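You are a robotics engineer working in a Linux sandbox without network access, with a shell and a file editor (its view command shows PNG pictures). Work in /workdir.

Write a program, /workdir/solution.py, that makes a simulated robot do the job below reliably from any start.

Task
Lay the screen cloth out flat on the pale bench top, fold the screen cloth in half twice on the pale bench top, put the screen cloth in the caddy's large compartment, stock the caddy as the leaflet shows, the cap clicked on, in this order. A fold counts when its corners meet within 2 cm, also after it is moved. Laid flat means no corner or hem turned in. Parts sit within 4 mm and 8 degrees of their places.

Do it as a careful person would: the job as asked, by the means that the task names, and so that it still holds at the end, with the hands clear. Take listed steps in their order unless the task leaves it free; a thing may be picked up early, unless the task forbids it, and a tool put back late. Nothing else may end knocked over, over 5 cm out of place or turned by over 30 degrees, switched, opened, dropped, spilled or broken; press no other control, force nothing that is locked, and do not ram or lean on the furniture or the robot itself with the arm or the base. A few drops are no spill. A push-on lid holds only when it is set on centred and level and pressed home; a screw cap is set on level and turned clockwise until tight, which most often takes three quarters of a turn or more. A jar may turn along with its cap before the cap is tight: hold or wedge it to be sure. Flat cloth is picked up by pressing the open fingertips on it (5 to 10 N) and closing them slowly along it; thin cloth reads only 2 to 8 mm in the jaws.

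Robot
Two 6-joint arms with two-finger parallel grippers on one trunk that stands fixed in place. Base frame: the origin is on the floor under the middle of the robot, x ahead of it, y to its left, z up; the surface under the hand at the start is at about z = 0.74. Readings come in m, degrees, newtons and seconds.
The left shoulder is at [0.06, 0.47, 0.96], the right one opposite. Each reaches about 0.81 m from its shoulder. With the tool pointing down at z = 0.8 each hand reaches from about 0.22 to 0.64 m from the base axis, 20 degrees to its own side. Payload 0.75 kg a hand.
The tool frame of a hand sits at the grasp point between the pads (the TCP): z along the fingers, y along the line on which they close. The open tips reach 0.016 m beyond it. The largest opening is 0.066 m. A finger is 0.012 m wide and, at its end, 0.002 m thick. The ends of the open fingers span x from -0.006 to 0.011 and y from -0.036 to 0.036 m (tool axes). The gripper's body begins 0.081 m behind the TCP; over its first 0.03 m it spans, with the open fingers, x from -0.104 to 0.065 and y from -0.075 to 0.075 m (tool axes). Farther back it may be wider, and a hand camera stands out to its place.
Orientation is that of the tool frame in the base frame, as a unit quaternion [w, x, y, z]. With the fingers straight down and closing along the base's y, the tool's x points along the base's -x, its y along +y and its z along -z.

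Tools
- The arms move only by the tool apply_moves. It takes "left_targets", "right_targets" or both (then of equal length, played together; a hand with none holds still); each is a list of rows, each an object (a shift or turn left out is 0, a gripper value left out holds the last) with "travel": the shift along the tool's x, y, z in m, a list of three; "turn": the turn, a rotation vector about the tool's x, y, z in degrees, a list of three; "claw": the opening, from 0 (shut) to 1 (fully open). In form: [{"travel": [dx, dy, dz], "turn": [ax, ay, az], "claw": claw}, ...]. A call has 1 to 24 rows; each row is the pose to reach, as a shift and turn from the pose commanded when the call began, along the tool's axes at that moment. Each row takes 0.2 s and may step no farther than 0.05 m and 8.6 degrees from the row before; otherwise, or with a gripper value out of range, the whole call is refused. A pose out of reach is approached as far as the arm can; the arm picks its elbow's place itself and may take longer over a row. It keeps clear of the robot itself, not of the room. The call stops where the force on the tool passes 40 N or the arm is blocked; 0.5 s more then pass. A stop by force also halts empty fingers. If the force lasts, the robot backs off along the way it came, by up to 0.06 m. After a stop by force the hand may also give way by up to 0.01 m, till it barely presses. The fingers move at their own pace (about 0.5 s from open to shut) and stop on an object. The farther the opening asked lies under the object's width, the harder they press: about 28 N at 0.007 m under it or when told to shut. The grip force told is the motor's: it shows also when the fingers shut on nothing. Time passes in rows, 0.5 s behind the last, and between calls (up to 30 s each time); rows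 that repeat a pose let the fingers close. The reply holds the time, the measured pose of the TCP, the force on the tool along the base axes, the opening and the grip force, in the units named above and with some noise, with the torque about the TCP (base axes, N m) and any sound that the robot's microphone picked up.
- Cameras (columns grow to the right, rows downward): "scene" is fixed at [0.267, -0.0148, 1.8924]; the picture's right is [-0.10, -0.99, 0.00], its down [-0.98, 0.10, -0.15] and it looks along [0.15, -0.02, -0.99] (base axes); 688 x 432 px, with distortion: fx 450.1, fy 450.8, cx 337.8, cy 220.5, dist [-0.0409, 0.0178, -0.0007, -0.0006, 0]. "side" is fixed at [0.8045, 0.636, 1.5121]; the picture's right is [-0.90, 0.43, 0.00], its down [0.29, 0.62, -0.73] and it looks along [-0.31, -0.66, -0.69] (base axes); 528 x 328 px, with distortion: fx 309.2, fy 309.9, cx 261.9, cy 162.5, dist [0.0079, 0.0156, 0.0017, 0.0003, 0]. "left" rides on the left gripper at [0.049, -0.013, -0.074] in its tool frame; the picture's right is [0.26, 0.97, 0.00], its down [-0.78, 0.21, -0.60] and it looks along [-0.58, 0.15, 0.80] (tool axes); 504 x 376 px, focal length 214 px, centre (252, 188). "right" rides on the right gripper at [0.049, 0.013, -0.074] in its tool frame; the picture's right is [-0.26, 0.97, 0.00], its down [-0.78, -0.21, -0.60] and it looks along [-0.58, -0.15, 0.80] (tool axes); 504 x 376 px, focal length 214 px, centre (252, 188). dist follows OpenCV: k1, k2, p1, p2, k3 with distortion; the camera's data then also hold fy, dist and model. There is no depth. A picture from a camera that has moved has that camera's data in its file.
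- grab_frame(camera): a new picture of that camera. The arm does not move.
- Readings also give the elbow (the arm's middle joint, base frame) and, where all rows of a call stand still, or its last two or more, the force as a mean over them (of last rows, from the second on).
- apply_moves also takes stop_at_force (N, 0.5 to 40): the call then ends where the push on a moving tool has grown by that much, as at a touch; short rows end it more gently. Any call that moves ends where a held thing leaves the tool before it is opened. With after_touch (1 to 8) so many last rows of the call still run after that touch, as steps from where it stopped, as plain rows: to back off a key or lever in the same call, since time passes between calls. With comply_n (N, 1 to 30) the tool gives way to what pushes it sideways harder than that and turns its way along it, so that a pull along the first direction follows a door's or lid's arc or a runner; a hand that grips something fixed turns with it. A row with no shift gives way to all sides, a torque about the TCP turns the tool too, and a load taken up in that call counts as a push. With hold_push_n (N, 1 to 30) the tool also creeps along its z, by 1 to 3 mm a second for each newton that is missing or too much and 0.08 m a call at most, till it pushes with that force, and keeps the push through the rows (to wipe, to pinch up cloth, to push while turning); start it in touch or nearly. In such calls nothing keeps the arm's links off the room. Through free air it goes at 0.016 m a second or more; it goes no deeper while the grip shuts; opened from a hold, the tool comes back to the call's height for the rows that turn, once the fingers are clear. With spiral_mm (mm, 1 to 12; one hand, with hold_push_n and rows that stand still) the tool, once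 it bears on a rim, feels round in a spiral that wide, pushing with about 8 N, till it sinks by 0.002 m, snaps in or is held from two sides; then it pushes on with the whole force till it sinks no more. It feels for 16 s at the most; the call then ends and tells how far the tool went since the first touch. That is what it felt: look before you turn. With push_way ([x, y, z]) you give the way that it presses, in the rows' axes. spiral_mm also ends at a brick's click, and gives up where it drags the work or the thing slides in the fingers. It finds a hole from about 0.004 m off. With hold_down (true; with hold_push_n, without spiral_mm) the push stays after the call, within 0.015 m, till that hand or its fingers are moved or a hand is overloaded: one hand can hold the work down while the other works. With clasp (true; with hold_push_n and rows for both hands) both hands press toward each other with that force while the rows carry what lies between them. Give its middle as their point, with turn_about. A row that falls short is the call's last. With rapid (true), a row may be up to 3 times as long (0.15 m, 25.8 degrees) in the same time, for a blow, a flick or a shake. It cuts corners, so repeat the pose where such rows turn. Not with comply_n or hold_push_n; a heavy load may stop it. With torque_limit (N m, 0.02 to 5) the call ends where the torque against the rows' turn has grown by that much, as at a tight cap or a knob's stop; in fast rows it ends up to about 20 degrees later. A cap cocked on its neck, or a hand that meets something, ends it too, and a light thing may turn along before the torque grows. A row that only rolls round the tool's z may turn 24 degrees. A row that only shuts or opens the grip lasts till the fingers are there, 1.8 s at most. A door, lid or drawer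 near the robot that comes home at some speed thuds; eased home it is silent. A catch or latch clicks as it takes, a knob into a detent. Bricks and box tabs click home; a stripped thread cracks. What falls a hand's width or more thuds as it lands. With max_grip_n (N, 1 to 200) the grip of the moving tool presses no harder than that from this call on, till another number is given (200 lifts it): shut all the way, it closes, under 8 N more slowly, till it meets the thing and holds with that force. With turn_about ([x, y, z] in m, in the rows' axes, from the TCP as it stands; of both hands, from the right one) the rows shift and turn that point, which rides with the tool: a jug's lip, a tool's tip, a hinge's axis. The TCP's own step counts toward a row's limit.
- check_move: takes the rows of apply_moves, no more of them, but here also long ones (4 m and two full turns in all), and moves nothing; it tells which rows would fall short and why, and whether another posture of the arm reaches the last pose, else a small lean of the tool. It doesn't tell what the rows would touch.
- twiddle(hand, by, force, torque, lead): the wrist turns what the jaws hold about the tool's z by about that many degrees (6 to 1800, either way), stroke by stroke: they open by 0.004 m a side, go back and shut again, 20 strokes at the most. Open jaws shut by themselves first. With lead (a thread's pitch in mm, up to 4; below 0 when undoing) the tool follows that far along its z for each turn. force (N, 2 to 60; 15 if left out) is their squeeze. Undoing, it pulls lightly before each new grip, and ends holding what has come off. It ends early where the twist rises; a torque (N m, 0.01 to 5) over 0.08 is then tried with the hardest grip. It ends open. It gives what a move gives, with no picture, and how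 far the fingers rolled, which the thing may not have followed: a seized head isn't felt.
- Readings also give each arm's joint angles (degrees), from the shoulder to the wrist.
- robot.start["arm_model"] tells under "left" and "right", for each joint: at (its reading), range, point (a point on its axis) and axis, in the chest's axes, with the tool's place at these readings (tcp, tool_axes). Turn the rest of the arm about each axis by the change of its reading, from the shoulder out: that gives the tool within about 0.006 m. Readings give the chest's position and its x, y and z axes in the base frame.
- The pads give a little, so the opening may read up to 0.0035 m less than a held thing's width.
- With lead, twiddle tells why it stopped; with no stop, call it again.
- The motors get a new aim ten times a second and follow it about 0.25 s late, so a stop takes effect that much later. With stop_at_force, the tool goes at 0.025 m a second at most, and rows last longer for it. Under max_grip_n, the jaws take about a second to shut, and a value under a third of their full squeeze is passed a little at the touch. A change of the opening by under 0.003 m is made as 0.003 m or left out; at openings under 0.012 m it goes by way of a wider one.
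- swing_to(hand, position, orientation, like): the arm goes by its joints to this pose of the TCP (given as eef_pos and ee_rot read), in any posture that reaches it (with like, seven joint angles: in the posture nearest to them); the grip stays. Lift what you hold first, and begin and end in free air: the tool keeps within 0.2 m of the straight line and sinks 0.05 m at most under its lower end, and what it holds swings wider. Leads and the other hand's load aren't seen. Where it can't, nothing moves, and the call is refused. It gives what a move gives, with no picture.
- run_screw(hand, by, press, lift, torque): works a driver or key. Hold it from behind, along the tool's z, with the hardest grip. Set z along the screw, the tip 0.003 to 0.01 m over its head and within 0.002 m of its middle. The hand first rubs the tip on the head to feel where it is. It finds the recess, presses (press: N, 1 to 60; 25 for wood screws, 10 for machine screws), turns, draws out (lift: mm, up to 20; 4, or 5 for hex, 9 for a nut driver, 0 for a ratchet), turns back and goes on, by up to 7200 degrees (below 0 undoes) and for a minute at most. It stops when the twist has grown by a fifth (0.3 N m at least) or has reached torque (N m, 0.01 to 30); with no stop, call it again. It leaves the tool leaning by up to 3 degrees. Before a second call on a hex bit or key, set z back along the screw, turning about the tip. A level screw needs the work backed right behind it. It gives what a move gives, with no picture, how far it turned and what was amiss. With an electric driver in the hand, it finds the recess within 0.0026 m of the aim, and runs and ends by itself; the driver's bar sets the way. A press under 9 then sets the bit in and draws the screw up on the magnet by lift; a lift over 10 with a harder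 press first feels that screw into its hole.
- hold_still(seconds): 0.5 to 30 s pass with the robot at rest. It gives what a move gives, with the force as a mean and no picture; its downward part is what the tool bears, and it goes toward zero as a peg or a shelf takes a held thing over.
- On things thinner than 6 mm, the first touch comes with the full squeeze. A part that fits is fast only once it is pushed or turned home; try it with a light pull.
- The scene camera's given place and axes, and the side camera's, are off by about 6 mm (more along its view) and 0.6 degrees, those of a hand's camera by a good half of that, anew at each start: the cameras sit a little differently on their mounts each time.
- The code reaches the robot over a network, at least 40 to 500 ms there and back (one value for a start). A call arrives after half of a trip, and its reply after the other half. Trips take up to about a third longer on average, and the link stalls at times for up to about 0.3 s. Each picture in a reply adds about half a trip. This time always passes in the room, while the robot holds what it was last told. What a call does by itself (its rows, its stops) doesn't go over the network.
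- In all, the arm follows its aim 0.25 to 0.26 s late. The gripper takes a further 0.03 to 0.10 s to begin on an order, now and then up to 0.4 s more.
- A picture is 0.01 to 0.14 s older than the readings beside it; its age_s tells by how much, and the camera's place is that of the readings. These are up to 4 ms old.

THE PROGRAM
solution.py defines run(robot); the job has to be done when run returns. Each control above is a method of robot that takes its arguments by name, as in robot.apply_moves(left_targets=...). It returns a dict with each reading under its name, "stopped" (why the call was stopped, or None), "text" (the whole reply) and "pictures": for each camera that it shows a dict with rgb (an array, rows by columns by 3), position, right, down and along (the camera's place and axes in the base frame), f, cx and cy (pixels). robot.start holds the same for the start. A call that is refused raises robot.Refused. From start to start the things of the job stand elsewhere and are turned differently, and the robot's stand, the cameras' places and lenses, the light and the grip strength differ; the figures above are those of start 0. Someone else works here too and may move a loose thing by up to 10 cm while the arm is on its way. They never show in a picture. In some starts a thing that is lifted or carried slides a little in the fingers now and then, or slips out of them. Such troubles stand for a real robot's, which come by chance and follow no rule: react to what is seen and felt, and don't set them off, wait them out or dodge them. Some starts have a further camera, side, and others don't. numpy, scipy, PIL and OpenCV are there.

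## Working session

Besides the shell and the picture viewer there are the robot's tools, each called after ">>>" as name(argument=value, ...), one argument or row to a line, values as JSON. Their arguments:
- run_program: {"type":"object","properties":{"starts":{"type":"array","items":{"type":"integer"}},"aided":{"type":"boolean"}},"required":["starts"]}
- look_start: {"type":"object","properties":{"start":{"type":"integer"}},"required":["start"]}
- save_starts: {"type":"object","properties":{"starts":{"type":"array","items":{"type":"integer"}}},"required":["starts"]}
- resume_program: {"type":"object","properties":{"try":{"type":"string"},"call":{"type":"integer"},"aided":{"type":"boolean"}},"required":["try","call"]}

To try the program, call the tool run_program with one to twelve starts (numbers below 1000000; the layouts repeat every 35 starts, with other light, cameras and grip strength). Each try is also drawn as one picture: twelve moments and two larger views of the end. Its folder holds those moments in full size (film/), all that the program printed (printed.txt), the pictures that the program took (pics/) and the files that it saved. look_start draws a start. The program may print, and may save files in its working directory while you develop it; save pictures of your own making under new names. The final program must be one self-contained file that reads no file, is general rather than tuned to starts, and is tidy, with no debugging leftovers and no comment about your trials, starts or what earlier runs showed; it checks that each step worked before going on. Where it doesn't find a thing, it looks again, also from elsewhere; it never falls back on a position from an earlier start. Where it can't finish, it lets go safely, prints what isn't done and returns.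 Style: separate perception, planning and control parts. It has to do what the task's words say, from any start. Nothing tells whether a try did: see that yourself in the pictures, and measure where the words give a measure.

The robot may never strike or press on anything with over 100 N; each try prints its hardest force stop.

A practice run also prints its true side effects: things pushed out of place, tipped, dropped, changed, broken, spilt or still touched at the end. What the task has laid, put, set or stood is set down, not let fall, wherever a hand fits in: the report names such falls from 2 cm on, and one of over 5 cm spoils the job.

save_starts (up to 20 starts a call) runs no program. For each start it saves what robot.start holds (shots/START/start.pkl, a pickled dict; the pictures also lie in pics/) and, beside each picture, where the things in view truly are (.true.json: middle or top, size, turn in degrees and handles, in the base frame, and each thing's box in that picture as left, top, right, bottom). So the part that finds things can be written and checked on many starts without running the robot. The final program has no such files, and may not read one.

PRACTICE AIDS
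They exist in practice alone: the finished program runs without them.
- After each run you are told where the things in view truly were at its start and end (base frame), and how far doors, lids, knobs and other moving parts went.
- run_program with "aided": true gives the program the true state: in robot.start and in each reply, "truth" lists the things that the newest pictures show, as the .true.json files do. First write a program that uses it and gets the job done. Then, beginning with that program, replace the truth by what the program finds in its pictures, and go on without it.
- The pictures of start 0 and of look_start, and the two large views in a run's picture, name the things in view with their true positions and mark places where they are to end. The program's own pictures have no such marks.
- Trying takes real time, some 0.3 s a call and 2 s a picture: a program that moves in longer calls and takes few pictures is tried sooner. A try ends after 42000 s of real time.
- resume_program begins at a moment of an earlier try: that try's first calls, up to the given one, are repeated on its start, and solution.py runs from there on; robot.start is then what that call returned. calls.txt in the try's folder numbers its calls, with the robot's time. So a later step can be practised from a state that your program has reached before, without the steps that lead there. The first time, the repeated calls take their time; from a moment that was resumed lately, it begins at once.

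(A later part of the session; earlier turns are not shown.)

```bash
cd /workdir/dev; python3 sum4.py 046; python3 a20.py 046
```

```text
1: [0].24 X(caught the cloth)[1].24 1[2].4 1[3].44 Sa[4].41 St[5].76 Da[6].67 p[7].95 p[8].97 FLAT <flat@258 t540 r1332>
8: [0].23 X(caught the cloth)[1].26 1[2].33 Sa[3].51 Sa[4].54 St[5].85 Dt[6].53 Da[7].77 p[8].88 np p[9].91 Dt[10].7 p[11].79 p[12].98 p[13].99 p[14].99 Da[15].79 p[16].96 np p[17].97 Dt[18].84 p[19].92 p[20].97 FLAT <flat@436 t1001 r2278>
9: [0].29 1[1].42 Sa[2].39 St[3].88 Dt[4].63 X(caught the cloth)[5].63 Dt[6].62 Sa[7].26 1[8].25 1[9].42 Sa[10].63 Dt[11].81 p[12].88 p[13].99 FLAT <flat@348 t781 r2050>
10: [0].24 1[1].38 1[2].47 X(caught the cloth)[3].47 Sa[4].47 Sa[5].5 St[6].5 St[7].95 Da[8].79 p[9].75 p[10].96 p[11].98 p[12].97 Da[13].74 p[14].81 p[15]1.0 FLAT <flat@354 t824 r1815>
11: [0].18 1[1].43 1[2].4 1[3].36 X(caught the cloth)[4].35 X(caught the cloth)[5].35 Sa[6].48 St[7].43 Sa[8].45 St[9].48 St[10].44 St[11].75 Da[12].67 p[13].66 p[14].87 p[15].98 FLAT <flat@366 t781 r2030>
13: [0].31 1[1].37 St[2].48 Sa[3].49 Sa[4].47 St[5].88 Da[6].71 p[7].81 np p[8].88 np p[9].89 Dt[10].7 p[11].72 p[12]1.0 FLAT <flat@309 t651 r1540>
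15: X(in the fingers)[0].26 1[1].3 X(caught the cloth)[2].32 Sa[3].75 Dt[4].72 p[5].75 p[6].92 <end@210 t444 r981>
16: X(in the fingers)[0].29 1[1].41 X(caught the cloth)[2].4 Sa[3].9 Da[4].61 Dt[5].89 np p[6].9 Dt[7].66 Da[8].83 p[9].9 p[10].92 np p[11].93 Dt[12].74 p[13].7 p[14].82 p[15].82 p[16].92 p[17].85 Dt[18].68 p[19].91 p[20].86 p[21].95 p[22].87 p[23].96 Dt[24].41 X(caught the cloth)[25].41 1[26].37 St[27].94 Dt[28].76 p[29].92 p[30].96 FLAT <flat@677 t1573 r3327>
run 46.0 n 128 empty 0.0546875
  R 0 off radial 0 n 4 empty 0.00 rad err -0.2 sd 1.3 F 8.0 z 0.2
  R 0 off radial 30 n 13 empty 0.08 rad err -0.0 sd 0.9 F 7.2 z 0.5
  R 400 off radial 0 n 3 empty 0.00 rad err 0.3 sd 1.1 F 6.3 z 1.5
  R 400 off radial 30 n 15 empty 0.00 rad err 0.4 sd 1.3 F 9.0 z 0.5
  R 500 off radial 0 n 17 empty 0.06 rad err 1.9 sd 1.1 F 8.4 z 1.1
  R 500 off radial 30 n 19 empty 0.05 rad err 2.0 sd 1.5 F 9.3 z 1.1
  R 570 off radial 0 n 15 empty 0.00 rad err 4.7 sd 2.2 F 8.9 z 0.9
  R 570 off radial 30 n 24 empty 0.12 rad err 4.2 sd 2.7 F 8.0 z 1.5
  R 630 off radial 0 n 12 empty 0.08 rad err 8.6 sd 2.5 F 6.8 z 1.8
  R 630 off radial 30 n 6 empty 0.00 rad err 9.5 sd 1.2 F 6.7 z 1.6
[[  1.    1.  504.7  62.4  12.    0.    5.1   1.4   9.    1. ]
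 [ 10.    0.  546.8   1.8   0.    0.    1.5   0.8   7.    2. ]
 [ 11.    1.  580.3  75.6   0.    0.7   2.1   2.4   9.    2. ]
 [ 11.    1.  594.6  71.9  16.    0.    6.3   2.2   8.    2. ]
 [ 15.    0.  632.   12.1  12.    0.    2.1   3.8   6.    2. ]
 [  8.    1.  604.5  61.4  10.    0.8   4.7   4.5  10.    1. ]
 [  9.    0.  316.9  30.4   0.    0.    1.1   0.8   8.    2. ]]
```

```bash
cd /workdir/dev; tail -22 ../runs/046_start15/log.txt | cut -c1-200; cat > a22.py <<'EOF'
import sys,glob,pickle,re
from util import *
from a23 import *
# usage: a22.py RUN 'start:step,step start:step' cols [cell]
ims=[];labs=[]; cell=float(sys.argv[4]) if len(sys.argv)>4 else 0.002
for item in sys.argv[2].split():
  st,steps=item.split(':')
  for k in steps.split(','):
   for f in sorted(glob.glob('/workdir/runs/%s_start%s/c*_%s.pkl'%(sys.argv[1],st,'f'+k if k[0].isdigit() else k))):
    b,V,d=loadc(f); o=b.cloth; R=0.2 if cell>=0.0015 else 0.13
    g=Grid(o.middle-R,o.middle+R,cell); im=cv2.remap(V.rgb,g.pixels(V),None,cv2.INTER_CUBIC)
    for c in d['truth']['screen cloth']['own_corners']: cv2.circle(im,tuple(int(x) for x in g.index(np.array(c))[::-1]),3,(255,0,0),1)
    ims.append(im); labs.append('%s:%s %.2f'%(st,f.split('_')[-1][:-4],o.share))
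sheet(ims,int(sys.argv[3]),'a',labs); print(len(ims))
EOF
python3 a22.py 046 '1:8 8:20 9:13 10:15 11:15 13:12 15:6 16:30 8:14 10:12 8:5,6,7,9,10,11,17 9:3,4,6 16:3,4,6,7,8,11,12,13,14,15,16,17,18,19,20,21,22,23,24,25' 10
```

```text
    lay_flat(rig,bench); checkpoint(rig,'flat')
    ~~~~~~~~^^^^^^^^^^^
  File "solution.py", line 2729, in lay_flat
    last_held, mishaps = spread_once(rig, bench, last_held, mishaps), 0
                         ~~~~~~~~~~~^^^^^^^^^^^^^^^^^^^^^^^^^^^^^^^^
  File "solution.py", line 2709, in spread_once
    pull_out_pleats(rig, bench)
    ~~~~~~~~~~~~~~~^^^^^^^^^^^^
  File "solution.py", line 2689, in pull_out_pleats
    pull_taut(rig, *pull)
    ~~~~~~~~~^^^^^^^^^^^^
  File "solution.py", line 2221, in pull_taut
    come_down(rig, presses)
    ~~~~~~~~~^^^^^^^^^^^^^^
  File "solution.py", line 2174, in come_down
    rig.travel(over, openings={side: grip.opening for side, grip in grips.items()})
    ~~~~~~~~~~^^^^^^^^^^^^^^^^^^^^^^^^^^^^^^^^^^^^^^^^^^^^^^^^^^^^^^^^^^^^^^^^^^^^^
  File "solution.py", line 2066, in travel
    raise Trouble("the arms are in each other's way")
<run_path>.Trouble: the arms are in each other's way

[210 t444] CHECKPOINT end real 981
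40
```

View /workdir/view/a.png

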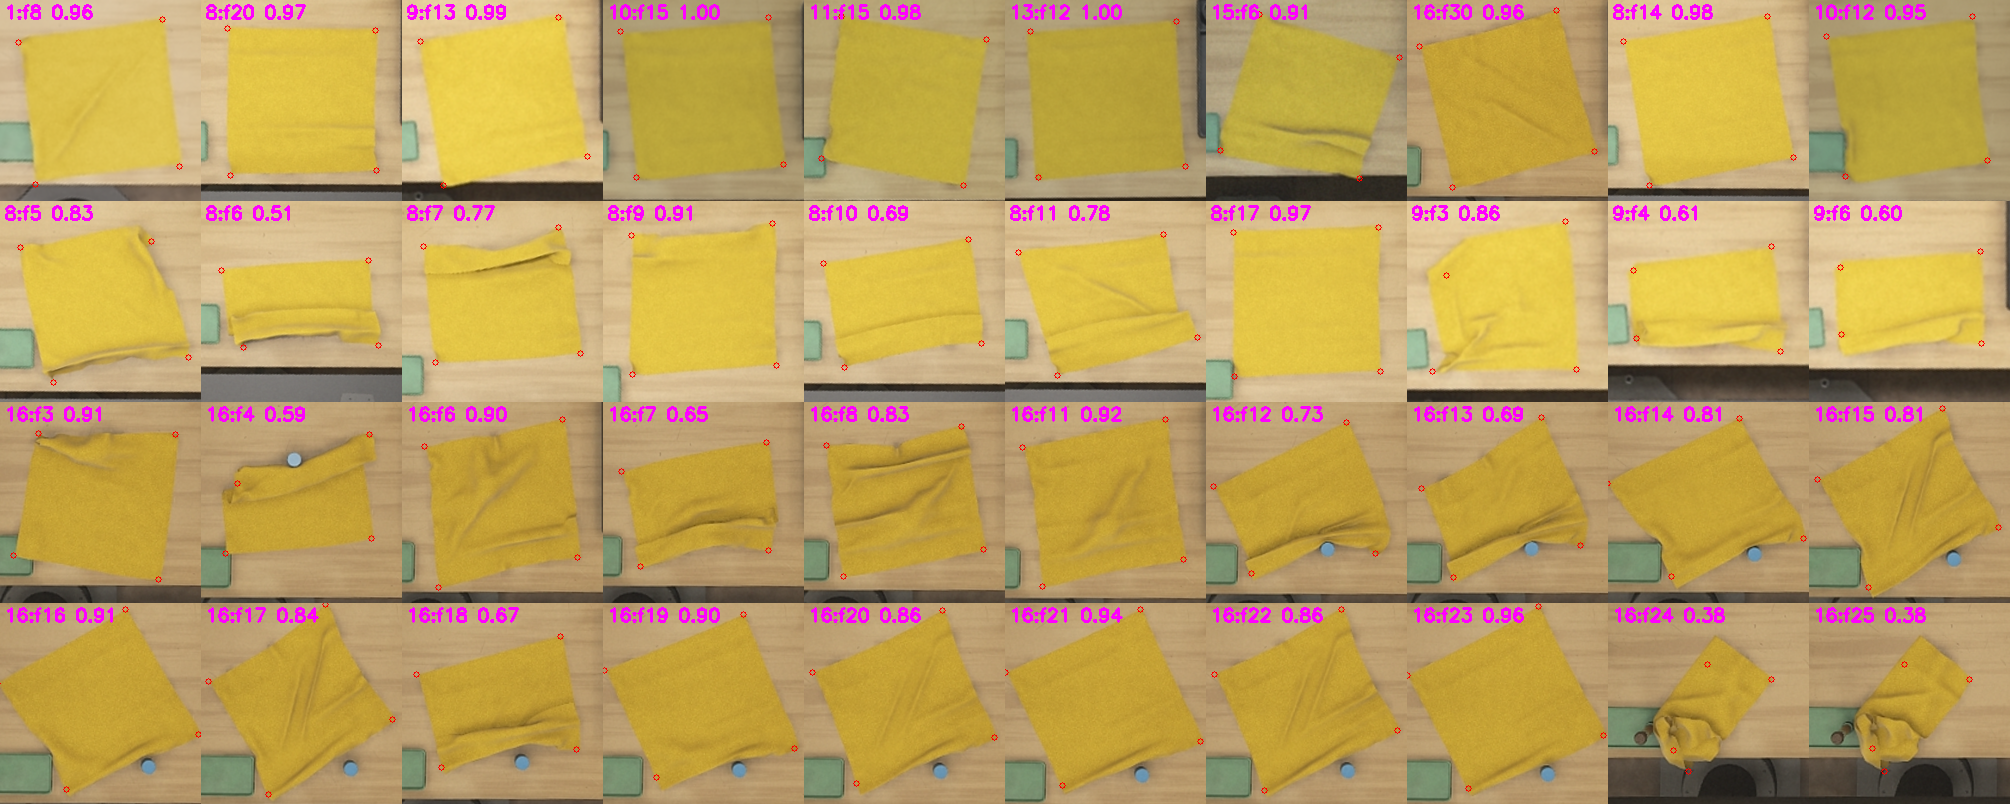

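```bash
cd /workdir/dev; sed -n 1,32p ../runs/046_start16/log.txt | cut -c1-210; echo; grep -n -B5 -A3 "in the fingers" ../runs/046_start15/log.txt | cut -c1-200 | head -20; cat ../src/52_part_skills.py | sed -n 1,130p
```

```text
[44 t108] CHECKPOINT ready real 146
[48 t116] hand sees screen cleaner [506.4, 193.9, 740.0] tilt 0 col 0.72 crisp 0.60 TRUE([504.0, 196.0] foot 740.0 tilt 0)
[48 t116] take screen cleaner left 0 285 345 seen ([506.4, 193.9, 740.0], 0, 0.72) TRUE([504.0, 196.0] foot 740.0 tilt 0)
[53 t125] gripped 0.0346 TRUE([505.0, 196.0] foot 740.0 tilt 0)
[55 t127] inspect shift [1.6, -0.7, 2.9] tilt 0.3 score 0.64 foot [504.1, 196.4, 778.7] w 0.0346 TRUE([503.0, 198.0] foot 779.0 tilt 1)
[57 t133] inspect shift [0.8, -0.2, 0.3] tilt 0.4 score 0.62 foot [504.1, 361.9, 781.2] w 0.0346 TRUE([504.0, 365.0] foot 781.0 tilt 1)
[59 t136] inspect shift [-0.8, -0.2, -0.0] tilt 0.3 score 0.63 foot [504.8, 361.6, 754.3] w 0.0346 TRUE([504.0, 365.0] foot 755.0 tilt 1)
[64 t144] down [1.0, 0.9, 4.0] [-1.   0.   7.1] TRUE([505.0, 366.0] foot 740.0 tilt 1)
[67 t149] hand sees screen cleaner [506.1, 363.2, 740.0] tilt 0 col 0.79 crisp 0.58 TRUE([505.0, 365.0] foot 740.0 tilt 0)
[67 t149] set [506.0, 362.0, 740.0] TRUE([505.0, 365.0] foot 740.0 tilt 0)
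[72 t163] hand sees air bulb [462.6, 64.3, 740.0] tilt 0 col 0.90 crisp 0.81 TRUE([461.0, 66.0] foot 740.0 tilt 0)
[72 t163] take air bulb left 0 15 330 seen ([462.6, 64.3, 740.0], 0, 0.9) TRUE([461.0, 66.0] foot 740.0 tilt 0)
[76 t172] gripped 0.0411 TRUE([461.0, 65.0] foot 740.0 tilt 1)
[78 t174] inspect shift [-1.9, 0.9, 0.8] tilt 0.4 score 0.72 foot [462.0, 64.7, 782.2] w 0.0408 TRUE([460.0, 65.0] foot 783.0 tilt 1)
[80 t178] inspect shift [-0.6, 0.6, -0.2] tilt 0.2 score 0.74 foot [465.3, 242.4, 782.7] w 0.0408 TRUE([461.0, 244.0] foot 784.0 tilt 1)
[82 t181] inspect shift [0.3, -0.7, 0.9] tilt 0.3 score 0.71 foot [464.0, 242.4, 754.9] w 0.0408 TRUE([460.0, 245.0] foot 756.0 tilt 1)
[87 t189] down [-0.7, 0.1, 2.6] [-6.4  4.   7.5] TRUE([461.0, 244.0] foot 739.0 tilt 2)
[90 t194] hand sees air bulb [463.9, 243.5, 740.0] tilt 0 col 0.88 crisp 0.80 TRUE([462.0, 246.0] foot 740.0 tilt 0)
[90 t194] set [466.0, 242.0, 740.0] TRUE([462.0, 246.0] foot 740.0 tilt 0)
[95 t206] hand sees pump cap [511.2, -52.7, 740.0] tilt 0 col 0.69 crisp 0.83 TRUE([509.0, -47.0] foot 740.0 tilt 0)
[95 t206] take pump cap left 45 285 255 seen ([511.2, -52.7, 740.0], 0, 0.69) TRUE([509.0, -47.0] foot 740.0 tilt 0)
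[100 t217] gripped 0.0 TRUE([510.0, -133.0] foot 740.0 tilt 0)
[100 t217] MISHAP the pump cap is not in the fingers
[107 t234] hand sees swab tube [432.1, -55.8, 740.0] tilt 0 col 0.67 crisp 0.75 TRUE([430.0, -54.0] foot 740.0 tilt 0)
[107 t234] take swab tube left 22 300 15 seen ([432.1, -55.8, 740.0], 0, 0.67) TRUE([430.0, -54.0] foot 740.0 tilt 0)
[112 t242] gripped 0.0248 TRUE([430.0, -54.0] foot 740.0 tilt 0)
[114 t244] inspect shift [-1.4, 0.0, 1.7] tilt 0.4 score 0.69 foot [433.2, -56.7, 782.0] w 0.0248 TRUE([431.0, -54.0] foot 783.0 tilt 0)
[116 t251] inspect shift [-0.0, -0.0, -0.2] tilt 0.0 score 0.69 foot [386.4, 361.4, 784.0] w 0.0248 TRUE([383.0, 364.0] foot 786.0 tilt 0)
[118 t254] inspect shift [0.4, -0.2, 0.7] tilt 0.3 score 0.70 foot [385.1, 362.4, 755.7] w 0.0248 TRUE([381.0, 365.0] foot 757.0 tilt 0)
[123 t262] down [1.4, -0.3, 3.1] [-3.8  0.3 14.6] TRUE([383.0, 364.0] foot 740.0 tilt 0)
[126 t266] hand sees swab tube [384.5, 361.5, 740.0] tilt 0 col 0.75 crisp 0.76 TRUE([383.0, 364.0] foot 740.0 tilt 0)
[126 t266] set [386.0, 362.0, 740.0] TRUE([383.0, 364.0] foot 740.0 tilt 0)

10-[64 t124] set [484.0, 420.0, 740.0] TRUE([485.0, 418.0] foot 740.0 tilt 0)
11-[69 t137] hand sees screen cleaner [758.5, -36.8, 758.0] tilt 90 col 0.87 crisp 0.38 TRUE([395.0, 246.0] foot 740.0 tilt 0)
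12-[69 t137] hand sees pump cap [509.6, -29.3, 740.0] tilt 0 col 0.80 crisp 0.84 TRUE([509.0, -31.0] foot 740.0 tilt 0)
13-[69 t137] take pump cap left 30 315 90 seen ([509.6, -29.3, 740.0], 0, 0.8) TRUE([509.0, -31.0] foot 740.0 tilt 0)
14-[72 t144] gripped 0.0 TRUE([413.0, -63.0] foot 740.0 tilt 0)
15:[72 t144] MISHAP the pump cap is not in the fingers
16-[79 t158] hand sees pump cap [413.8, -60.9, 740.0] tilt 0 col 0.82 crisp 0.83 TRUE([413.0, -63.0] foot 740.0 tilt 0)
17-[79 t158] take pump cap left 22 300 45 seen ([413.8, -60.9, 740.0], 0, 0.82) TRUE([413.0, -63.0] foot 740.0 tilt 0)
18-[84 t167] gripped 0.0262 TRUE([412.0, -64.0] foot 740.0 tilt 0)


# ======================================================================================
# Control: taking, carrying and seating parts
# ======================================================================================

PART_GRIP = 16                    # N: enough to carry and seat a part, and gentle on the cap and the bulb
NUDGES = [(-0.7, 0), (-3, 0), (-1, 2), (-1, -2), (1.8, 0)]      # mm away from the shoulder and across, to find a hole


class Handler:
    """One hand's work on one part, from the first look to letting go."""

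    def __init__(self, rig, bench, part, plan):
        self.rig, self.bench, self.part, self.plan = rig, bench, part, plan
        self.side, self.arm = plan.side, rig.arms[plan.side]
        self.grip = self.held = self.view = None          # the part is at self.held with the hand at self.grip

    def pose_for(self, foot):
        return pose_to_put(self.grip, self.held, Sighting(self.part, foot, UP), self.plan.put_yaw)

    @property
    def foot(self):
        return self.held.carried(self.grip, self.arm.pose).foot

    def check_hold(self):
        if self.arm.width < self.part.grip_width * 0.6 or "left the" in (self.rig.reply["stopped"] or ""):
            self.held = None
            raise Mishap(f"the {self.part.name} is not in the fingers")

    def go(self, path):
        stopped = self.rig.play({self.side: path})["stopped"]
        self.check_hold()
        if stopped or length(self.arm.pose.tip - self.arm.goal.tip) > 0.025:
            self.rig.resume(self.side)
            raise Mishap(f"the hand fell short: {stopped}")

    def go_to(self, pose, speed=0.08):
        self.go(straight(self.arm.goal, pose, speed))

    def take(self):
        """Look once more from close by, then grip the part."""
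        rig, plan, expected = self.rig, self.plan, self.bench.loose[self.part]
        rig.fetch(self.side, drawn_back(grasp_pose(expected, plan.take_yaw, plan.lean)), FULL_OPENING)
        seen = self.bench.update_from_hand(rig.look(self.side), self.part)
        log('take', self.part.name, plan.side, plan.lean, plan.take_yaw, plan.put_yaw, 'seen', seen and (mm(seen.foot), round(seen.tilt), round(float(seen.score), 2)), true_part(rig, self.part))  #D
        if seen is None:
            del self.bench.loose[self.part]
            raise Mishap(f"the {self.part.name} is not where it was")
        if length(seen.middle - expected.middle) > 0.012 or seen.axis @ expected.axis < 0.96:
            raise Mishap(f"the {self.part.name} has moved")
        pose = grasp_pose(seen, plan.take_yaw, plan.lean)
        if rig.move(self.side, drawn_back(pose), pose, speed=0.12, opening=wide_opening(self.part))["stopped"]:
            raise Mishap(f"the hand met something on its way to the {self.part.name}")
        rig.settle(self.side)
        if length(self.arm.pose.tip - pose.tip) > 0.004:
            raise Mishap(f"the hand does not get to the {self.part.name}")
        across = self.arm.pose.axes[:, 1]
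        self.grip, self.held = self.arm.pose, replace(seen, foot=seen.foot + across * ((self.arm.pose.place - seen.middle) @ across))
        rig.grip({self.side: 0.0}, rows=1, max_grip_n=PART_GRIP)
        log('gripped', self.arm.width, true_part(rig, self.part))  #D
        self.check_hold()
        del self.bench.loose[self.part]

    def lift(self):
        """Raise the part to carrying height, upright."""
        if self.held.standing:
            self.go_to(self.arm.goal.shifted(UP * (CARRY_Z - self.held.foot[2])))
        else:
            self.go(self.checked(raising_path(self.arm.errors, self.grip, self.held, self.bench.solids())))
        self.inspect()
        if self.foot[2] < CARRY_Z - 0.006:
            self.go_to(self.arm.goal.shifted(UP * (CARRY_Z - self.foot[2])))
            self.inspect()

    def checked(self, path):
        if path is None:
            raise Mishap(f"there is no way to carry the {self.part.name}")
        return path

    def inspect(self):
        """See how the part sits in the fingers now, and give the picture without it."""
        self.view, hand = self.rig.look(self.side), self.arm.pose
        guess = self.held.carried(self.grip, hand)
        keep(self.view, 'held', self)  #D
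        seen = fit_held(self.view, guess, hand)
        log('inspect', 'shift', mm(hand.local(seen.foot) - hand.local(guess.foot)), 'tilt %.1f' % seen.tilt, 'score %.2f' % seen.score, 'foot', mm(seen.foot), 'w', self.arm.width, true_part(self.rig, self.part))  #D
        shot(self.view, 'held', seen.pieces())  #D
        if seen.score < 0.4:
            raise Mishap(f"the {self.part.name} sits badly in the fingers")
        self.grip, self.held = hand, seen
        return hide(self.view, seen, margin=4)

    def carry(self, pose):
        hand = self.arm.goal
        self.go(self.checked(carry_path(self.arm.errors, hand, self.held.carried(self.grip, hand), pose, self.bench.solids())))

    def lower(self, deepest):
        """Go down by small steps till the hand lags behind because the part bears on something."""
        for _ in range(int(deepest / 0.003)):
            if self.arm.pose.tip[2] - self.arm.goal.tip[2] > 0.0015:
                break
            self.go_to(self.arm.goal.shifted(-UP * 0.003), speed=0.02)

    def let_go(self):
        self.rig.grip({self.side: narrow_opening(self.part)}, rows=3)
        self.held = None
        self.rig.withdraw(self.side)

    def set_down(self, foot):
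        """Stand the part on the bench, and see that it stays up."""
        self.carry(self.pose_for(at_height(foot, CARRY_Z)))
        self.inspect()
        self.go_to(self.pose_for(foot + UP * 0.016))
        self.inspect()
        self.rig.ease_down(self.side, self.pose_for(foot + UP * 0.004))
        self.go_to(self.pose_for(foot - UP * 0.002), speed=0.02)
        self.lower(0.012)
        log('down', mm(self.arm.pose.tip - self.arm.goal.tip), self.arm.force, true_part(self.rig, self.part))  #D
        self.bench.loose[self.part] = resting(self.part, foot, foot[2])
        self.let_go()
        self.bench.update_from_hand(self.rig.look(self.side), self.part)
        log('set', mm(foot), true_part(self.rig, self.part))  #D

    def stand_up(self):
        self.lift()
        self.set_down(self.plan.goal.foot)

    def lay_down(self):
        """Take a lying part to where it can be stood up."""
```

```bash
cd /workdir; sed -n 1,209p src/32_plan_parts.py
```

```text
# ======================================================================================
# Planning: taking a part from one place to another
# ======================================================================================

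PADS = np.array([TIP[0], 0.0, 0.0])          # midway between the pads, in tool axes
CARRY_Z = BENCH_Z + 0.044                    # a foot at this height passes over the tray and the caddy
OVER_CADDY_Z = BENCH_Z + 0.053


def wide_opening(part):
    return min(part.grip_width + 0.022, FULL_OPENING)


def narrow_opening(part):
    return min(max(part.grip_width + 0.012, 0.03), FULL_OPENING)


def grasp_pose(sighting, yaw, lean):
    """The hand on a part. The lean is that against the part's axis; on a lying part the yaw is 0 or 180."""
    frame = np.eye(3) if sighting.standing else rot_z(heading(sighting.axis)) @ rot_y(sighting.tilt)
    axes = frame @ hand_axes(yaw, lean)
    pose = Pose(sighting.at(sighting.part.grip_height) - axes @ PADS, axes)
    floor = (sighting.balls() @ [0, 0, 1, -1]).min()
    too_low = floor + 0.002 - (pose.tip[2] - 0.005 * abs(axes[2, 0]))
    return pose.shifted(axes[:, 2] * max(too_low, 0) / axes[2, 2])


def drawn_back(pose, z=SAFE_Z - 0.012):
    """The pose from which the hand comes in along its fingers, with its tips above all that stands near."""
    shift = pose.axes[:, 2] * max(z - pose.tip[2], 0.04) / min(pose.axes[2, 2], -0.5)
    return pose.shifted(np.minimum(shift, [0.02, 1, 1]))


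def grasp_cost(errors, pose, opening, solids, cloth):
    """What speaks against a grasp and the way to it; None if it cannot be made."""
    way = [Pose(place, pose.axes) for place in np.linspace(pose.place, drawn_back(pose).place, 5)]
    spare = min(reach_left(errors, step) for step in (way[0], way[-1], pose.shifted(UP * 0.05)))
    if spare < 2:
        return None
    balls = np.vstack([hand_balls(step, opening) for step in way])
    room = clearance(balls, solids)
    if room < 0.002 or (pose.point(HAND_BALLS[:, :3])[:, 2] - HAND_BALLS[:, 3]).min() < BENCH_Z + 0.006:
        return None
    fingers = pose.point(TIP + np.outer([-1, 1], [0, opening / 2, 0]))
    on_cloth = max(cloth.depth(fingers).max() + 0.012, 0) if cloth else 0
    twist = wrap(heading(-pose.axes[:, 0]) - heading(pose.place - SHOULDER[errors.side]))
    return (max(0.02 - room, 0) / 0.01) ** 2 + (max(12 - spare, 0) / 10) ** 2 + on_cloth / 0.01 + (twist / 120) ** 2


def grasps(errors, sighting, lean, opening, solids, cloth=None):
    """The costs and the yaws of the grasps with a given lean, best first."""
    yaws = range(0, 360, 15) if sighting.standing else [0 if lean > 0 else 180]
    costs = [(grasp_cost(errors, grasp_pose(sighting, yaw, lean), opening, solids, cloth), yaw) for yaw in yaws]
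    return sorted(option for option in costs if option[0] is not None)


def can_turn(errors, start, goal):
    """Whether the wrist can follow from one pose to the other with a part that is kept level."""
    return all(reach_left(errors, pose) > 1.5 for pose in level_path(errors.side, start, goal, [])[::2])


@dataclass
class Transfer:
    """How one hand takes a part and where it brings it."""
    side: str
    lean: float
    take_yaw: float
    goal: Sighting
    put_yaw: float
    cost: float


def plan_transfer(errors, bench, sighting, goals, failed=()):
    """The best way to take a part to the first of the goals that can be reached; None if none can."""
    part, solids = sighting.part, bench.solids(without=[sighting.part])
    to_stand = bool(goals) and goals[0].standing
    leans = part.leans if sighting.standing else (52, 58, -48, -54) if to_stand else (90, -90, 70, -70, 110, -110, 52, -52, 128)
    takes = []
    for lean in leans:
        tries = sum((plan.side, plan.lean) == (errors.side, lean) for plan in failed)
        for cost, yaw in grasps(errors, sighting, lean, wide_opening(part), solids, bench.cloth)[:6]:
            hand = grasp_pose(sighting, yaw, lean)
            lifted = raising_path(errors, hand, sighting, solids) if to_stand and not sighting.standing else [hand.shifted(UP * 0.044)]
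            takes += [(lean, yaw, cost + 2 * tries, lifted[-1])] if lifted else []
    for goal in goals if takes else ():
        on_bottle = goal.foot[2] > CARRY_Z
        around_goal = bench.solids(without=[part, BOTTLE]) if on_bottle else solids
        puts = {lean: grasps(errors, goal, lean, narrow_opening(part), around_goal) for lean in {take[0] for take in takes}}
        plans = [(Transfer(errors.side, lean, yaw, goal, put_yaw, cost + put_cost + (lean / (11 if on_bottle else 40)) ** 2), hand)
                 for lean, yaw, cost, hand in takes for put_cost, put_yaw in puts[lean]]
        for plan, hand in sorted(plans, key=lambda item: item[0].cost)[:80]:
            if can_turn(errors, hand, grasp_pose(goal, plan.put_yaw, plan.lean).shifted(UP * 0.044)):
                return plan
    return None


def raising_path(errors, hand, held, solids):
    """A way to lift a lying part and stand it upright in the air; None if there is none."""
    raised = hand.shifted(UP * 0.045)
    upright = Sighting(held.part, at_height(raised.point(PADS), CARRY_Z), UP)
    goals = [pose_to_put(hand, held, upright, yaw) for yaw in range(0, 360, 20)]
    for goal in sorted(goals, key=lambda goal: length(turn_vector(hand.axes.T @ goal.axes))):
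        path = straight(raised, goal, 0.08) if reach_left(errors, goal) > 6 else []
        if path and all(reach_left(errors, pose) > 1 and clearance(loaded_balls(hand, held, pose), solids) > 0.003
                        for pose in path[::-2]):
            return straight(hand, raised, 0.08) + path
    return None


def loaded_balls(hand, held, pose):
    """A hand and the part that it holds, when the hand has gone to another pose."""
    return np.vstack([hand_balls(pose, held.part.grip_width), held.carried(hand, pose).balls()])


def pose_to_put(hand, held, goal, yaw):
    """The hand's pose that brings the part it holds upright to a goal, with the fingers closing across the yaw."""
    across = unit(np.cross(hand.axes[:, 1], held.axis))
    now = np.array([across, np.cross(held.axis, across), held.axis]).T
    axes = rot_z(yaw) @ now.T @ hand.axes
    return Pose(goal.foot - axes @ hand.local(held.foot), axes)


def level_path(side, start, goal, vias, speed=0.16):
    """Poses that turn only about the upright while the hand goes by way of some places."""
    swivel = lambda pose: wrap(heading(pose.axes[:, 1]) - 90 - heading(pose.place - SHOULDER[side]))
    turn = swivel(goal) - swivel(start) + heading(goal.place - SHOULDER[side]) - heading(start.place - SHOULDER[side])
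    places = np.array([start.place, *vias, goal.place])
    way = np.r_[0, np.cumsum(length(np.diff(places, axis=0)) + 1e-6)]
    rest = turn_vector((rot_z(turn) @ start.axes).T @ goal.axes)
    count = int(max(way[-1] / (speed * ROW_TIME), abs(turn) / 7) * 1.6) + 2
    return [Pose(np.array([np.interp(t * way[-1], way, column) for column in places.T]),
                 rot_z(t * turn) @ start.axes @ turn_matrix(t * rest)) for t in eased(count)]


def carry_path(errors, hand, held, goal, solids):
    """A way for a hand with a part: low, round what stands in the way, else over it. None if there is none."""
    solids = [solid for solid in solids if solid.top > CARRY_Z]
    room = lambda pose: clearance(loaded_balls(hand, held, pose), solids)
    ends = [(end.place, min(room(end) - 0.001, 0.002)) for end in (hand, goal)]

    def fits(path, margin):
        return all(reach_left(errors, pose) > 0.5 and
                   room(pose) > min(margin, *(least + 0.4 * length(pose.place - place) for place, least in ends))
                   for pose in path[len(path) // 2::2] + path[:len(path) // 2:2])

    z = max(hand.place[2], goal.place[2])
    detour = lambda via: length(via - hand.place) + length(via - goal.place)
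    vias = sorted((np.array([x, y, z]) for x in np.arange(0.28, 0.67, 0.048) for y in np.arange(-0.62, 0.5, 0.06)), key=detour)
    over = hand.place[2] + SAFE_Z - 0.02 - held.foot[2]
    routes = [[]] + [[via] for via in vias[:70]] + [[at_height(hand.place, over), at_height(goal.place, over)]]
    for margin, route in itertools.product((0.018, 0.006), routes):
        path = level_path(errors.side, hand, goal, route)
        if fits(path, margin):
            return path
    return None


def free_spots(bench, part, keep_out, cost):
    """Places on the bench where a part could stand with room for a hand round it, cheapest first."""
    spots = np.array([bench.place(back, right) for back in np.arange(0.06, 0.42, 0.02) for right in np.arange(0.07, 1.11, 0.02)])
    solids = bench.solids(without=[part])
    room = np.min([solid.beside(spots) - (0.025 if solid.top < CARRY_Z else 0.045) for solid in solids], 0)
    free = room > part.grip_width / 2
    for solid in keep_out:
        free &= solid.beside(spots) > 0
    if bench.cloth:
        free &= bench.cloth.depth(spots) < -0.06
    spots = spots[free][np.argsort(cost(spots[free]) - 2 * np.minimum(room[free], 0.05))]
    chosen = []
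    for spot in spots:
        if len(chosen) < 8 and all(length(spot - other) > 0.035 for other in chosen):
            chosen.append(spot)
    return [resting(part, spot, BENCH_Z) for spot in chosen]


def plan_shift(errors, bench, sighting, keep_out, cost):
    """How to stand a part on the cheapest free spot; else how to lay it where it can be stood up. None if neither works."""
    part, failed = sighting.part, bench.failed[sighting.part]
    too_far = lambda side, spots, slack: 20 * np.maximum(abs(length(spots - SHOULDER[side][:2]) - 0.44) - slack, 0)
    for side in SIDES:
        goals = free_spots(bench, part, keep_out, lambda spots: cost(spots) + too_far(side, spots, 0.17))
        plan = plan_transfer(errors[side], bench, sighting, goals, failed)
        if plan:
            return plan
    for side in () if sighting.standing else SIDES:
        spots = free_spots(bench, part, [], lambda spots: length(spots - sighting.middle[:2]) + too_far(side, spots, 0.06))
        for spot, bearing in itertools.product(spots, range(0, 360, 45)):
            goal = resting(part, spot.foot, BENCH_Z, bearing)
            plan = plan_transfer(errors[side], bench, sighting, [goal], failed)
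            if plan and plan_transfer(errors[side], bench, goal, [spot]):
                return plan
    return None


def peeping_pose(rig_arm, bench, hand, held, view, pose, solids):
    """A pose close to the given one from which the camera sees the rim of the held part's socket past the part."""
    mount, best = rig_arm.camera_on_hand(), None
    for shift in sorted(itertools.product((0, 0.02, -0.02), (0, -0.025, 0.025, -0.045, 0.045)), key=length):
        there = pose.shifted(at_height(shift, 0))
        load, balls = held.carried(hand, there), loaded_balls(hand, held, there)
        if reach_left(rig_arm, there) > 1.5 and clearance(balls, [solid for solid in solids if solid.top > CARRY_Z]) > 0.006:
            seen = view.without(False)
            seen.pose = Pose(there.point(mount.place), there.axes @ mount.axes)
            share = rim_in_view(bench.without_seated(hide(seen, load, margin=5)), bench.caddy, held.part).mean()
            if best is None or share > best[0] + 0.1:
                best = share, there
    return best[1] if best else pose
```

```bash
cd /workdir; python3 - <<'EOF'
p='src/00_head.py'; s=open(p).read()
s+='''

class Mishap(Trouble):
    """Something went wrong that a fresh look and another try may mend."""
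'''
open(p,'w').write(s)
p='src/51_cloth_skills.py'; s=open(p).read()
s=s.replace('''class Mishap(Exception):
    """Something went wrong that a fresh look and another try may mend."""


''','')
s=s.replace('''    over = {side: reaching(rig.arms[side].errors, at_height(grip.place, SAFE_Z), grip.yaw, grip.tilt) for side, grip in grips.items()}
    rig.travel(over, openings''','''    rig.travel({side: grip.hovering(rig.arms[side].errors) for side, grip in grips.items()}, openings''')
s=s.replace('''def pull_taut(rig, presses, shifts):
    """Press on the cloth at two places and draw them apart, which takes out the pleats between them."""''','''def draw_along(rig, presses, shifts):
    """Press on the cloth at two places and shift them: apart, to take out the pleats between, or both the same way."""''')
open(p,'w').write(s)
p='src/50_control.py'; s=open(p).read()
s=s.replace('''raise Trouble("the arms are in each other's way")''','''raise Mishap("the arms are in each other's way")''')
open(p,'w').write(s)

p='src/31_plan_hands.py'; s=open(p).read()
s=s.replace('''    def possible(self, errors, solids):''','''    def hovering(self, errors):
        return reaching(errors, at_height(self.place, SAFE_Z), self.yaw, self.tilt)

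    def possible(self, errors, solids):''')
s=s.replace("and reaching(errors, at_height(self.place, SAFE_Z), self.yaw, self.tilt) is not None","and self.hovering(errors) is not None")
s=s.replace('''def pinch_pairs(''','''def both_fit(errors, grips):
    """Whether the hands can come to their pinches together."""
    over = {side: grip.hovering(errors[side]) for side, grip in grips.items()}
    return (min(arms_apart(over), arms_apart({side: grip.above(0) for side, grip in grips.items()})) > 0.016
            and transit({side: stowed(side) for side in SIDES}, over, 0.25) is not None)


def pinch_pairs(''')
s=s.replace("        if arms_apart({side: option.above(0) for side, option in zip(SIDES, pair)}) > 0.015:","        if both_fit(errors, dict(zip(SIDES, pair))):")
open(p,'w').write(s)

p='src/33_plan_cloth.py'; s=open(p).read()
a=s.index('def plan_press'); b=s.index('def sheet_shape')
s=s[:a]+'''def presses_at(errors, bench, corner, shift):
    """The ways for shut fingers to press on the cloth by a corner and shift it, best first."""
    places = corner + np.arange(0.02, 0.1, 0.004)[:, None] * unit(bench.cloth.middle - corner)
    found, solids = [], bench.solids()
    for place in places[bench.cloth.depth(places) > 0.017][::3]:
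        for turn in (0, -40, 40, -80, 80) if len(found) < 3 else ():
            yaw = heading(place - SHOULDER[errors.side][:2]) + turn
            tilt = max(level_tilt(errors.side, at_height(at, BENCH_Z - 0.005), yaw) for at in (place, place + shift))
            options = (Pinch(place, yaw, tilt + more, 0.0, ((tilt + more) / 30) ** 2 + (length(place - corner) / 0.04) ** 2 + (turn / 200) ** 2)
                       for more in (0, 15, -15))
            found += itertools.islice((press for press in options if press.possible(errors, solids)
                                       and replace(press, place=place + shift).possible(errors, solids)), 1)
    return sorted(found, key=lambda press: press.cost)


def plan_draw(errors, bench, options):
    """The best of some options (cost, two corners, their shifts), as presses and shifts for the hands; or None."""
    best = np.inf, None
    for (cost, corners, shifts), order in itertools.product(sorted(options, key=lambda option: option[0]), (1, -1)):
        ways = [presses_at(errors[side], bench, corner, shift) if cost < best[0] else []
                for side, corner, shift in zip(SIDES, corners[::order], shifts[::order])]
        for pair in itertools.product(*ways):
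            total, presses = cost + pair[0].cost + pair[1].cost, dict(zip(SIDES, pair))
            if total < best[0] and both_fit(errors, presses):
                best = total, (presses, dict(zip(SIDES, shifts[::order])))
    return best[1]


def plan_pull(errors, bench, corners):
    """How to pull the cloth taut between two opposite corners, drawing more on the one that has room."""
    way = max(CLOTH_DIAGONAL - length(corners[1] - corners[0]), 0) + TUNE['extra']
    options = [unit(corners - corners[::-1]) * way * np.array([[share], [1 - share]]) for share in (0.5, 0.35, 0.65, 0.15, 0.85)]
    return plan_draw(errors, bench, [(((np.maximum(0.035 - room_at(bench, corners + shifts), 0) / 0.008) ** 2).sum(), corners, shifts)
                                     for shifts in options])


def plan_slide(errors, bench):
    """How to draw a flat cloth by its leading hem to where it has more room; or None."""
    frame, options = bench.cloth.frame(), []
    room = lambda shift: min(room_at(bench, bench.cloth.points + shift).min(), 0.015)
    for k, turn, way in itertools.product(range(4), (-45, 0, 45), (0.015, 0.03, 0.045)):
        corners = frame[[k - 1, k]]
        ahead = direction(heading(corners.mean(0) - bench.cloth.middle) + turn)
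        if room(way * ahead) > room(0) + 0.005:
            options.append(((0.015 - room(way * ahead)) / 0.002 + abs(turn) / 45 + way / 0.03, corners, np.array([(way + 0.008) * ahead] * 2)))
    return plan_draw(errors, bench, options)


'''+s[b:]
open(p,'w').write(s)

p='src/63_cloth_jobs.py'; s=open(p).read()
a=s.index('def pull_out_pleats'); b=s.index('def look_at_cloth')
s=s[:a]+'''def pull_out_pleats(rig, bench):
    """Pull the cloth taut along its diagonals, in turn, as long as that spreads it."""
    last, shares = None, [0.0, 0.0, bench.cloth.share]
    while max(shares[-2:]) > max(shares[:-2]) + 0.015 and bench.cloth.share > 0.5 and not lies_flat(bench.cloth):
        frame = bench.cloth.frame()
        rate = (lambda ends: length(ends[1] - ends[0])) if last is None else (lambda ends: abs(unit(ends[1] - ends[0]) @ last))
        corners = min((frame[::2], frame[1::2]), key=rate)
        last, pull = unit(corners[1] - corners[0]), plan_pull(rig.errors, bench, corners)
        if pull:
            draw_along(rig, *pull)
            log('DID pull')  #D
            look_at_cloth(rig, bench)
        else: log('no pull')  #D
        shares.append(bench.cloth.share)


def slide_clear(rig, bench):
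    """Draw a cloth that is all but flat off the bench's edge and off the things beside it."""
    for _ in range(2):
        if bench.cloth.share > 0.9 and not lies_clear(bench) and (slide := plan_slide(rig.errors, bench)):
            draw_along(rig, *slide)
            log('DID slide')  #D
            look_at_cloth(rig, bench)


def lies_clear(bench):
    return room_at(bench, bench.cloth.points).min() > 0.001


'''+s[b:]
s=s.replace('''        pull_out_pleats(rig, bench)
        return last_held''','''        pull_out_pleats(rig, bench)
        slide_clear(rig, bench)
        return last_held''')
s=s.replace('''        if lies_flat(bench.cloth):
            return
        try:''','''        if lies_flat(bench.cloth) and lies_clear(bench):
            return
        try:''')
s=s.replace("def lay_smoothly(rig, bench, grips):","def lay_smoothly(rig, bench, grips, last_held):")
s=s.replace('''    hidden = min(CLOTH_SIDE * max(1 - bench.cloth.share, 0), 0.05) * (bench.cloth.share > 0.7)
    flap, hang = TUNE['deep'] - TUNE['opening'] / 2 + 0.6 * hidden,''','''    hidden = np.clip(CLOTH_SIDE * (1 - bench.cloth.share), 0, 0.05)
    held_before = (cdist([grip.place for grip in grips.values()], last_held) < 0.09).any(1).all()
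    flap, hang = TUNE['deep'] - TUNE['opening'] / 2 + (0.6 if held_before else 0.15) * hidden,''')
s=s.replace("lay_smoothly(rig, bench, grips)\n","lay_smoothly(rig, bench, grips, last_held)\n")
open(p,'w').write(s)

p='src/62_part_jobs.py'; s=open(p).read()
s=s.replace('''        if not shift_part(rig, bench, part, keep_out, lambda spots: length(spots - here) - spots[:, 1]):
            left_out.append(part)''','''        no_nearer = [Solid(here - [0, 1], 0, half=(1, 1.05))]
        if not (shift_part(rig, bench, part, keep_out, lambda spots: length(spots - here) - spots[:, 1])
                or shift_part(rig, bench, part, no_nearer, lambda spots: length(spots - SHOULDER["left"][:2]))):
            left_out.append(part)''')
open(p,'w').write(s)
EOF
cd dev; python3 build.py; python3 - <<'EOF'
from a23 import *
for f in files('046'):
    b,V,d=loadc(f)
    if b.cloth.share>0.9 and not lies_clear(b):
        t=time.time(); p=plan_slide(ERR,b); print(f[-26:],'room %.0f'%(1000*room_at(b,b.cloth.points).min()),p and [(lib.mm(p[0][s].place),lib.mm(p[1][s])) for s in SIDES],'%.1f'%(time.time()-t))
for f in files('046')[5::17]:
    b,V,d=loadc(f); F=b.cloth.frame(); t=time.time()
    if b.cloth.share>0.6: print(f[-26:],[bool(plan_pull(ERR,b,c)) for c in (F[::2],F[1::2])],'%.1f'%(time.time()-t))
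EOF
cat e19.py
```

```text
uns/046_start1/c245_f7.pkl room -5 [([564, 102], [30, -24]), ([600, -124], [30, -24])] 1.1
uns/046_start1/c257_f8.pkl room -1 [([577, 125], [30, -23]), ([612, -126], [30, -23])] 1.4
ns/046_start8/c377_f16.pkl room 0 [([312, -19], [-27, -27]), ([317, -269], [-27, -27])] 1.7
ns/046_start8/c389_f17.pkl room 0 [([311, -19], [-27, -27]), ([318, -270], [-27, -27])] 1.7
ns/046_start9/c347_f13.pkl room -8 [([509, 8], [37, 7]), ([556, -236], [37, 7])] 0.7
s/046_start10/c282_f10.pkl room -1 [([299, 21], [-32, -42]), ([320, -213], [-32, -42])] 1.3
s/046_start10/c294_f11.pkl room -1 [([299, 20], [-31, -43]), ([319, -213], [-31, -43])] 1.2
s/046_start10/c306_f12.pkl room -2 [([298, 23], [-32, -43]), ([335, -211], [-32, -43])] 1.5
s/046_start11/c365_f15.pkl room -4 [([340, 87], [-30, -23]), ([296, -155], [-30, -23])] 1.6
ns/046_start15/c207_f6.pkl room -3 None 0.9
ns/046_start16/c194_f3.pkl room -35 [([338, -25], [-31, -22]), ([277, -246], [-31, -22])] 2.6
s/046_start16/c425_f16.pkl room -1 [([295, -60], [-8, -37]), ([392, -283], [-8, -37])] 1.0
uns/046_start1/c185_f5.pkl [True, True] 0.5
ns/046_start8/c331_f13.pkl [True, True] 0.6
s/046_start10/c306_f12.pkl [True, True] 1.0
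s/046_start11/c341_f13.pkl [True, True] 0.9
s/046_start16/c345_f11.pkl [False, True] 0.8
s/046_start16/c652_f28.pkl [True, True] 0.3
def run(robot):
    rig=begin(robot,'022_start0/half.pkl'); o=see_cloth(rig.look('scene'))
    m,L,Wd,a=frame(o); u=direction(a-90); O=m-u*Wd/2; h=a-90; s='left'
    po=P(O+0.022*u,0.74,hand_axes(h,30))
    rig.travel({s:po.shifted(0.12*UP)},openings={s:0.05}); rig.move(s,po.shifted(0.03*UP)); shut(rig,s,po,0.05,0.001,rows=10,h=0.03); report(rig,'shut')
    go=lambda keys: rig.play({s:[P(r[:2],r[2],leaning(s,r[:2],r[3],0)@rot_y(r[4])) for r in filled_in(keys)]})
    x,y=po.tip[:2]; print(np.abs(leaning(s,O,h,0)@rot_y(30)-po.axes).max(),np.abs(leaning(s,O,h,0)@rot_y(-30)-po.axes).max())
    k=30 if np.abs(leaning(s,O,h,0)@rot_y(30)-po.axes).max()<0.01 else -30
    go([(x,y,0.74,h,k),(x,y-0.01,0.80,h,k),(x,y-0.03,0.88,h,k/2),(x-0.05,y-0.03,0.96,h,0),(0.29,y-0.03,0.96,h,0)]); rig.take(rig.robot.hold_still(seconds=0.5)); report(rig,'hang')
    v=View(rig.robot.grab_frame(camera='side')['pictures']['side']); c=v.project(np.array([0.29,y-0.03,0.86])).astype(int)
    Image.fromarray(cv2.resize(v.rgb[max(0,c[1]-50):c[1]+50,max(0,c[0]-60):c[0]+60],None,fx=4,fy=4,interpolation=cv2.INTER_CUBIC)).save('s00_hang.png'); NP[0]+=1; snap(rig,'hang',['left'])
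    checkpoint(rig,'hang',y=y,h=h,k=k)
    z=0.96-(corners(rig)[:,2].min()-0.741); print('touch at',z)
    go([(0.29,y-0.03,0.96,h,0),(0.30,y-0.03,z+0.008,h,0),(0.36,y-0.03,z-0.012,h,0),(0.51,y-0.01,0.77,h,k*0.6),(0.53,y-0.01,0.757,h,k*0.7)]); report(rig,'laid'); snap(rig,'laid',['left'])
    rig.grip({s:0.03},rows=1); home(rig,[s]); zoom(rig,'q'); report(rig,'q'); checkpoint(rig,'q')
```

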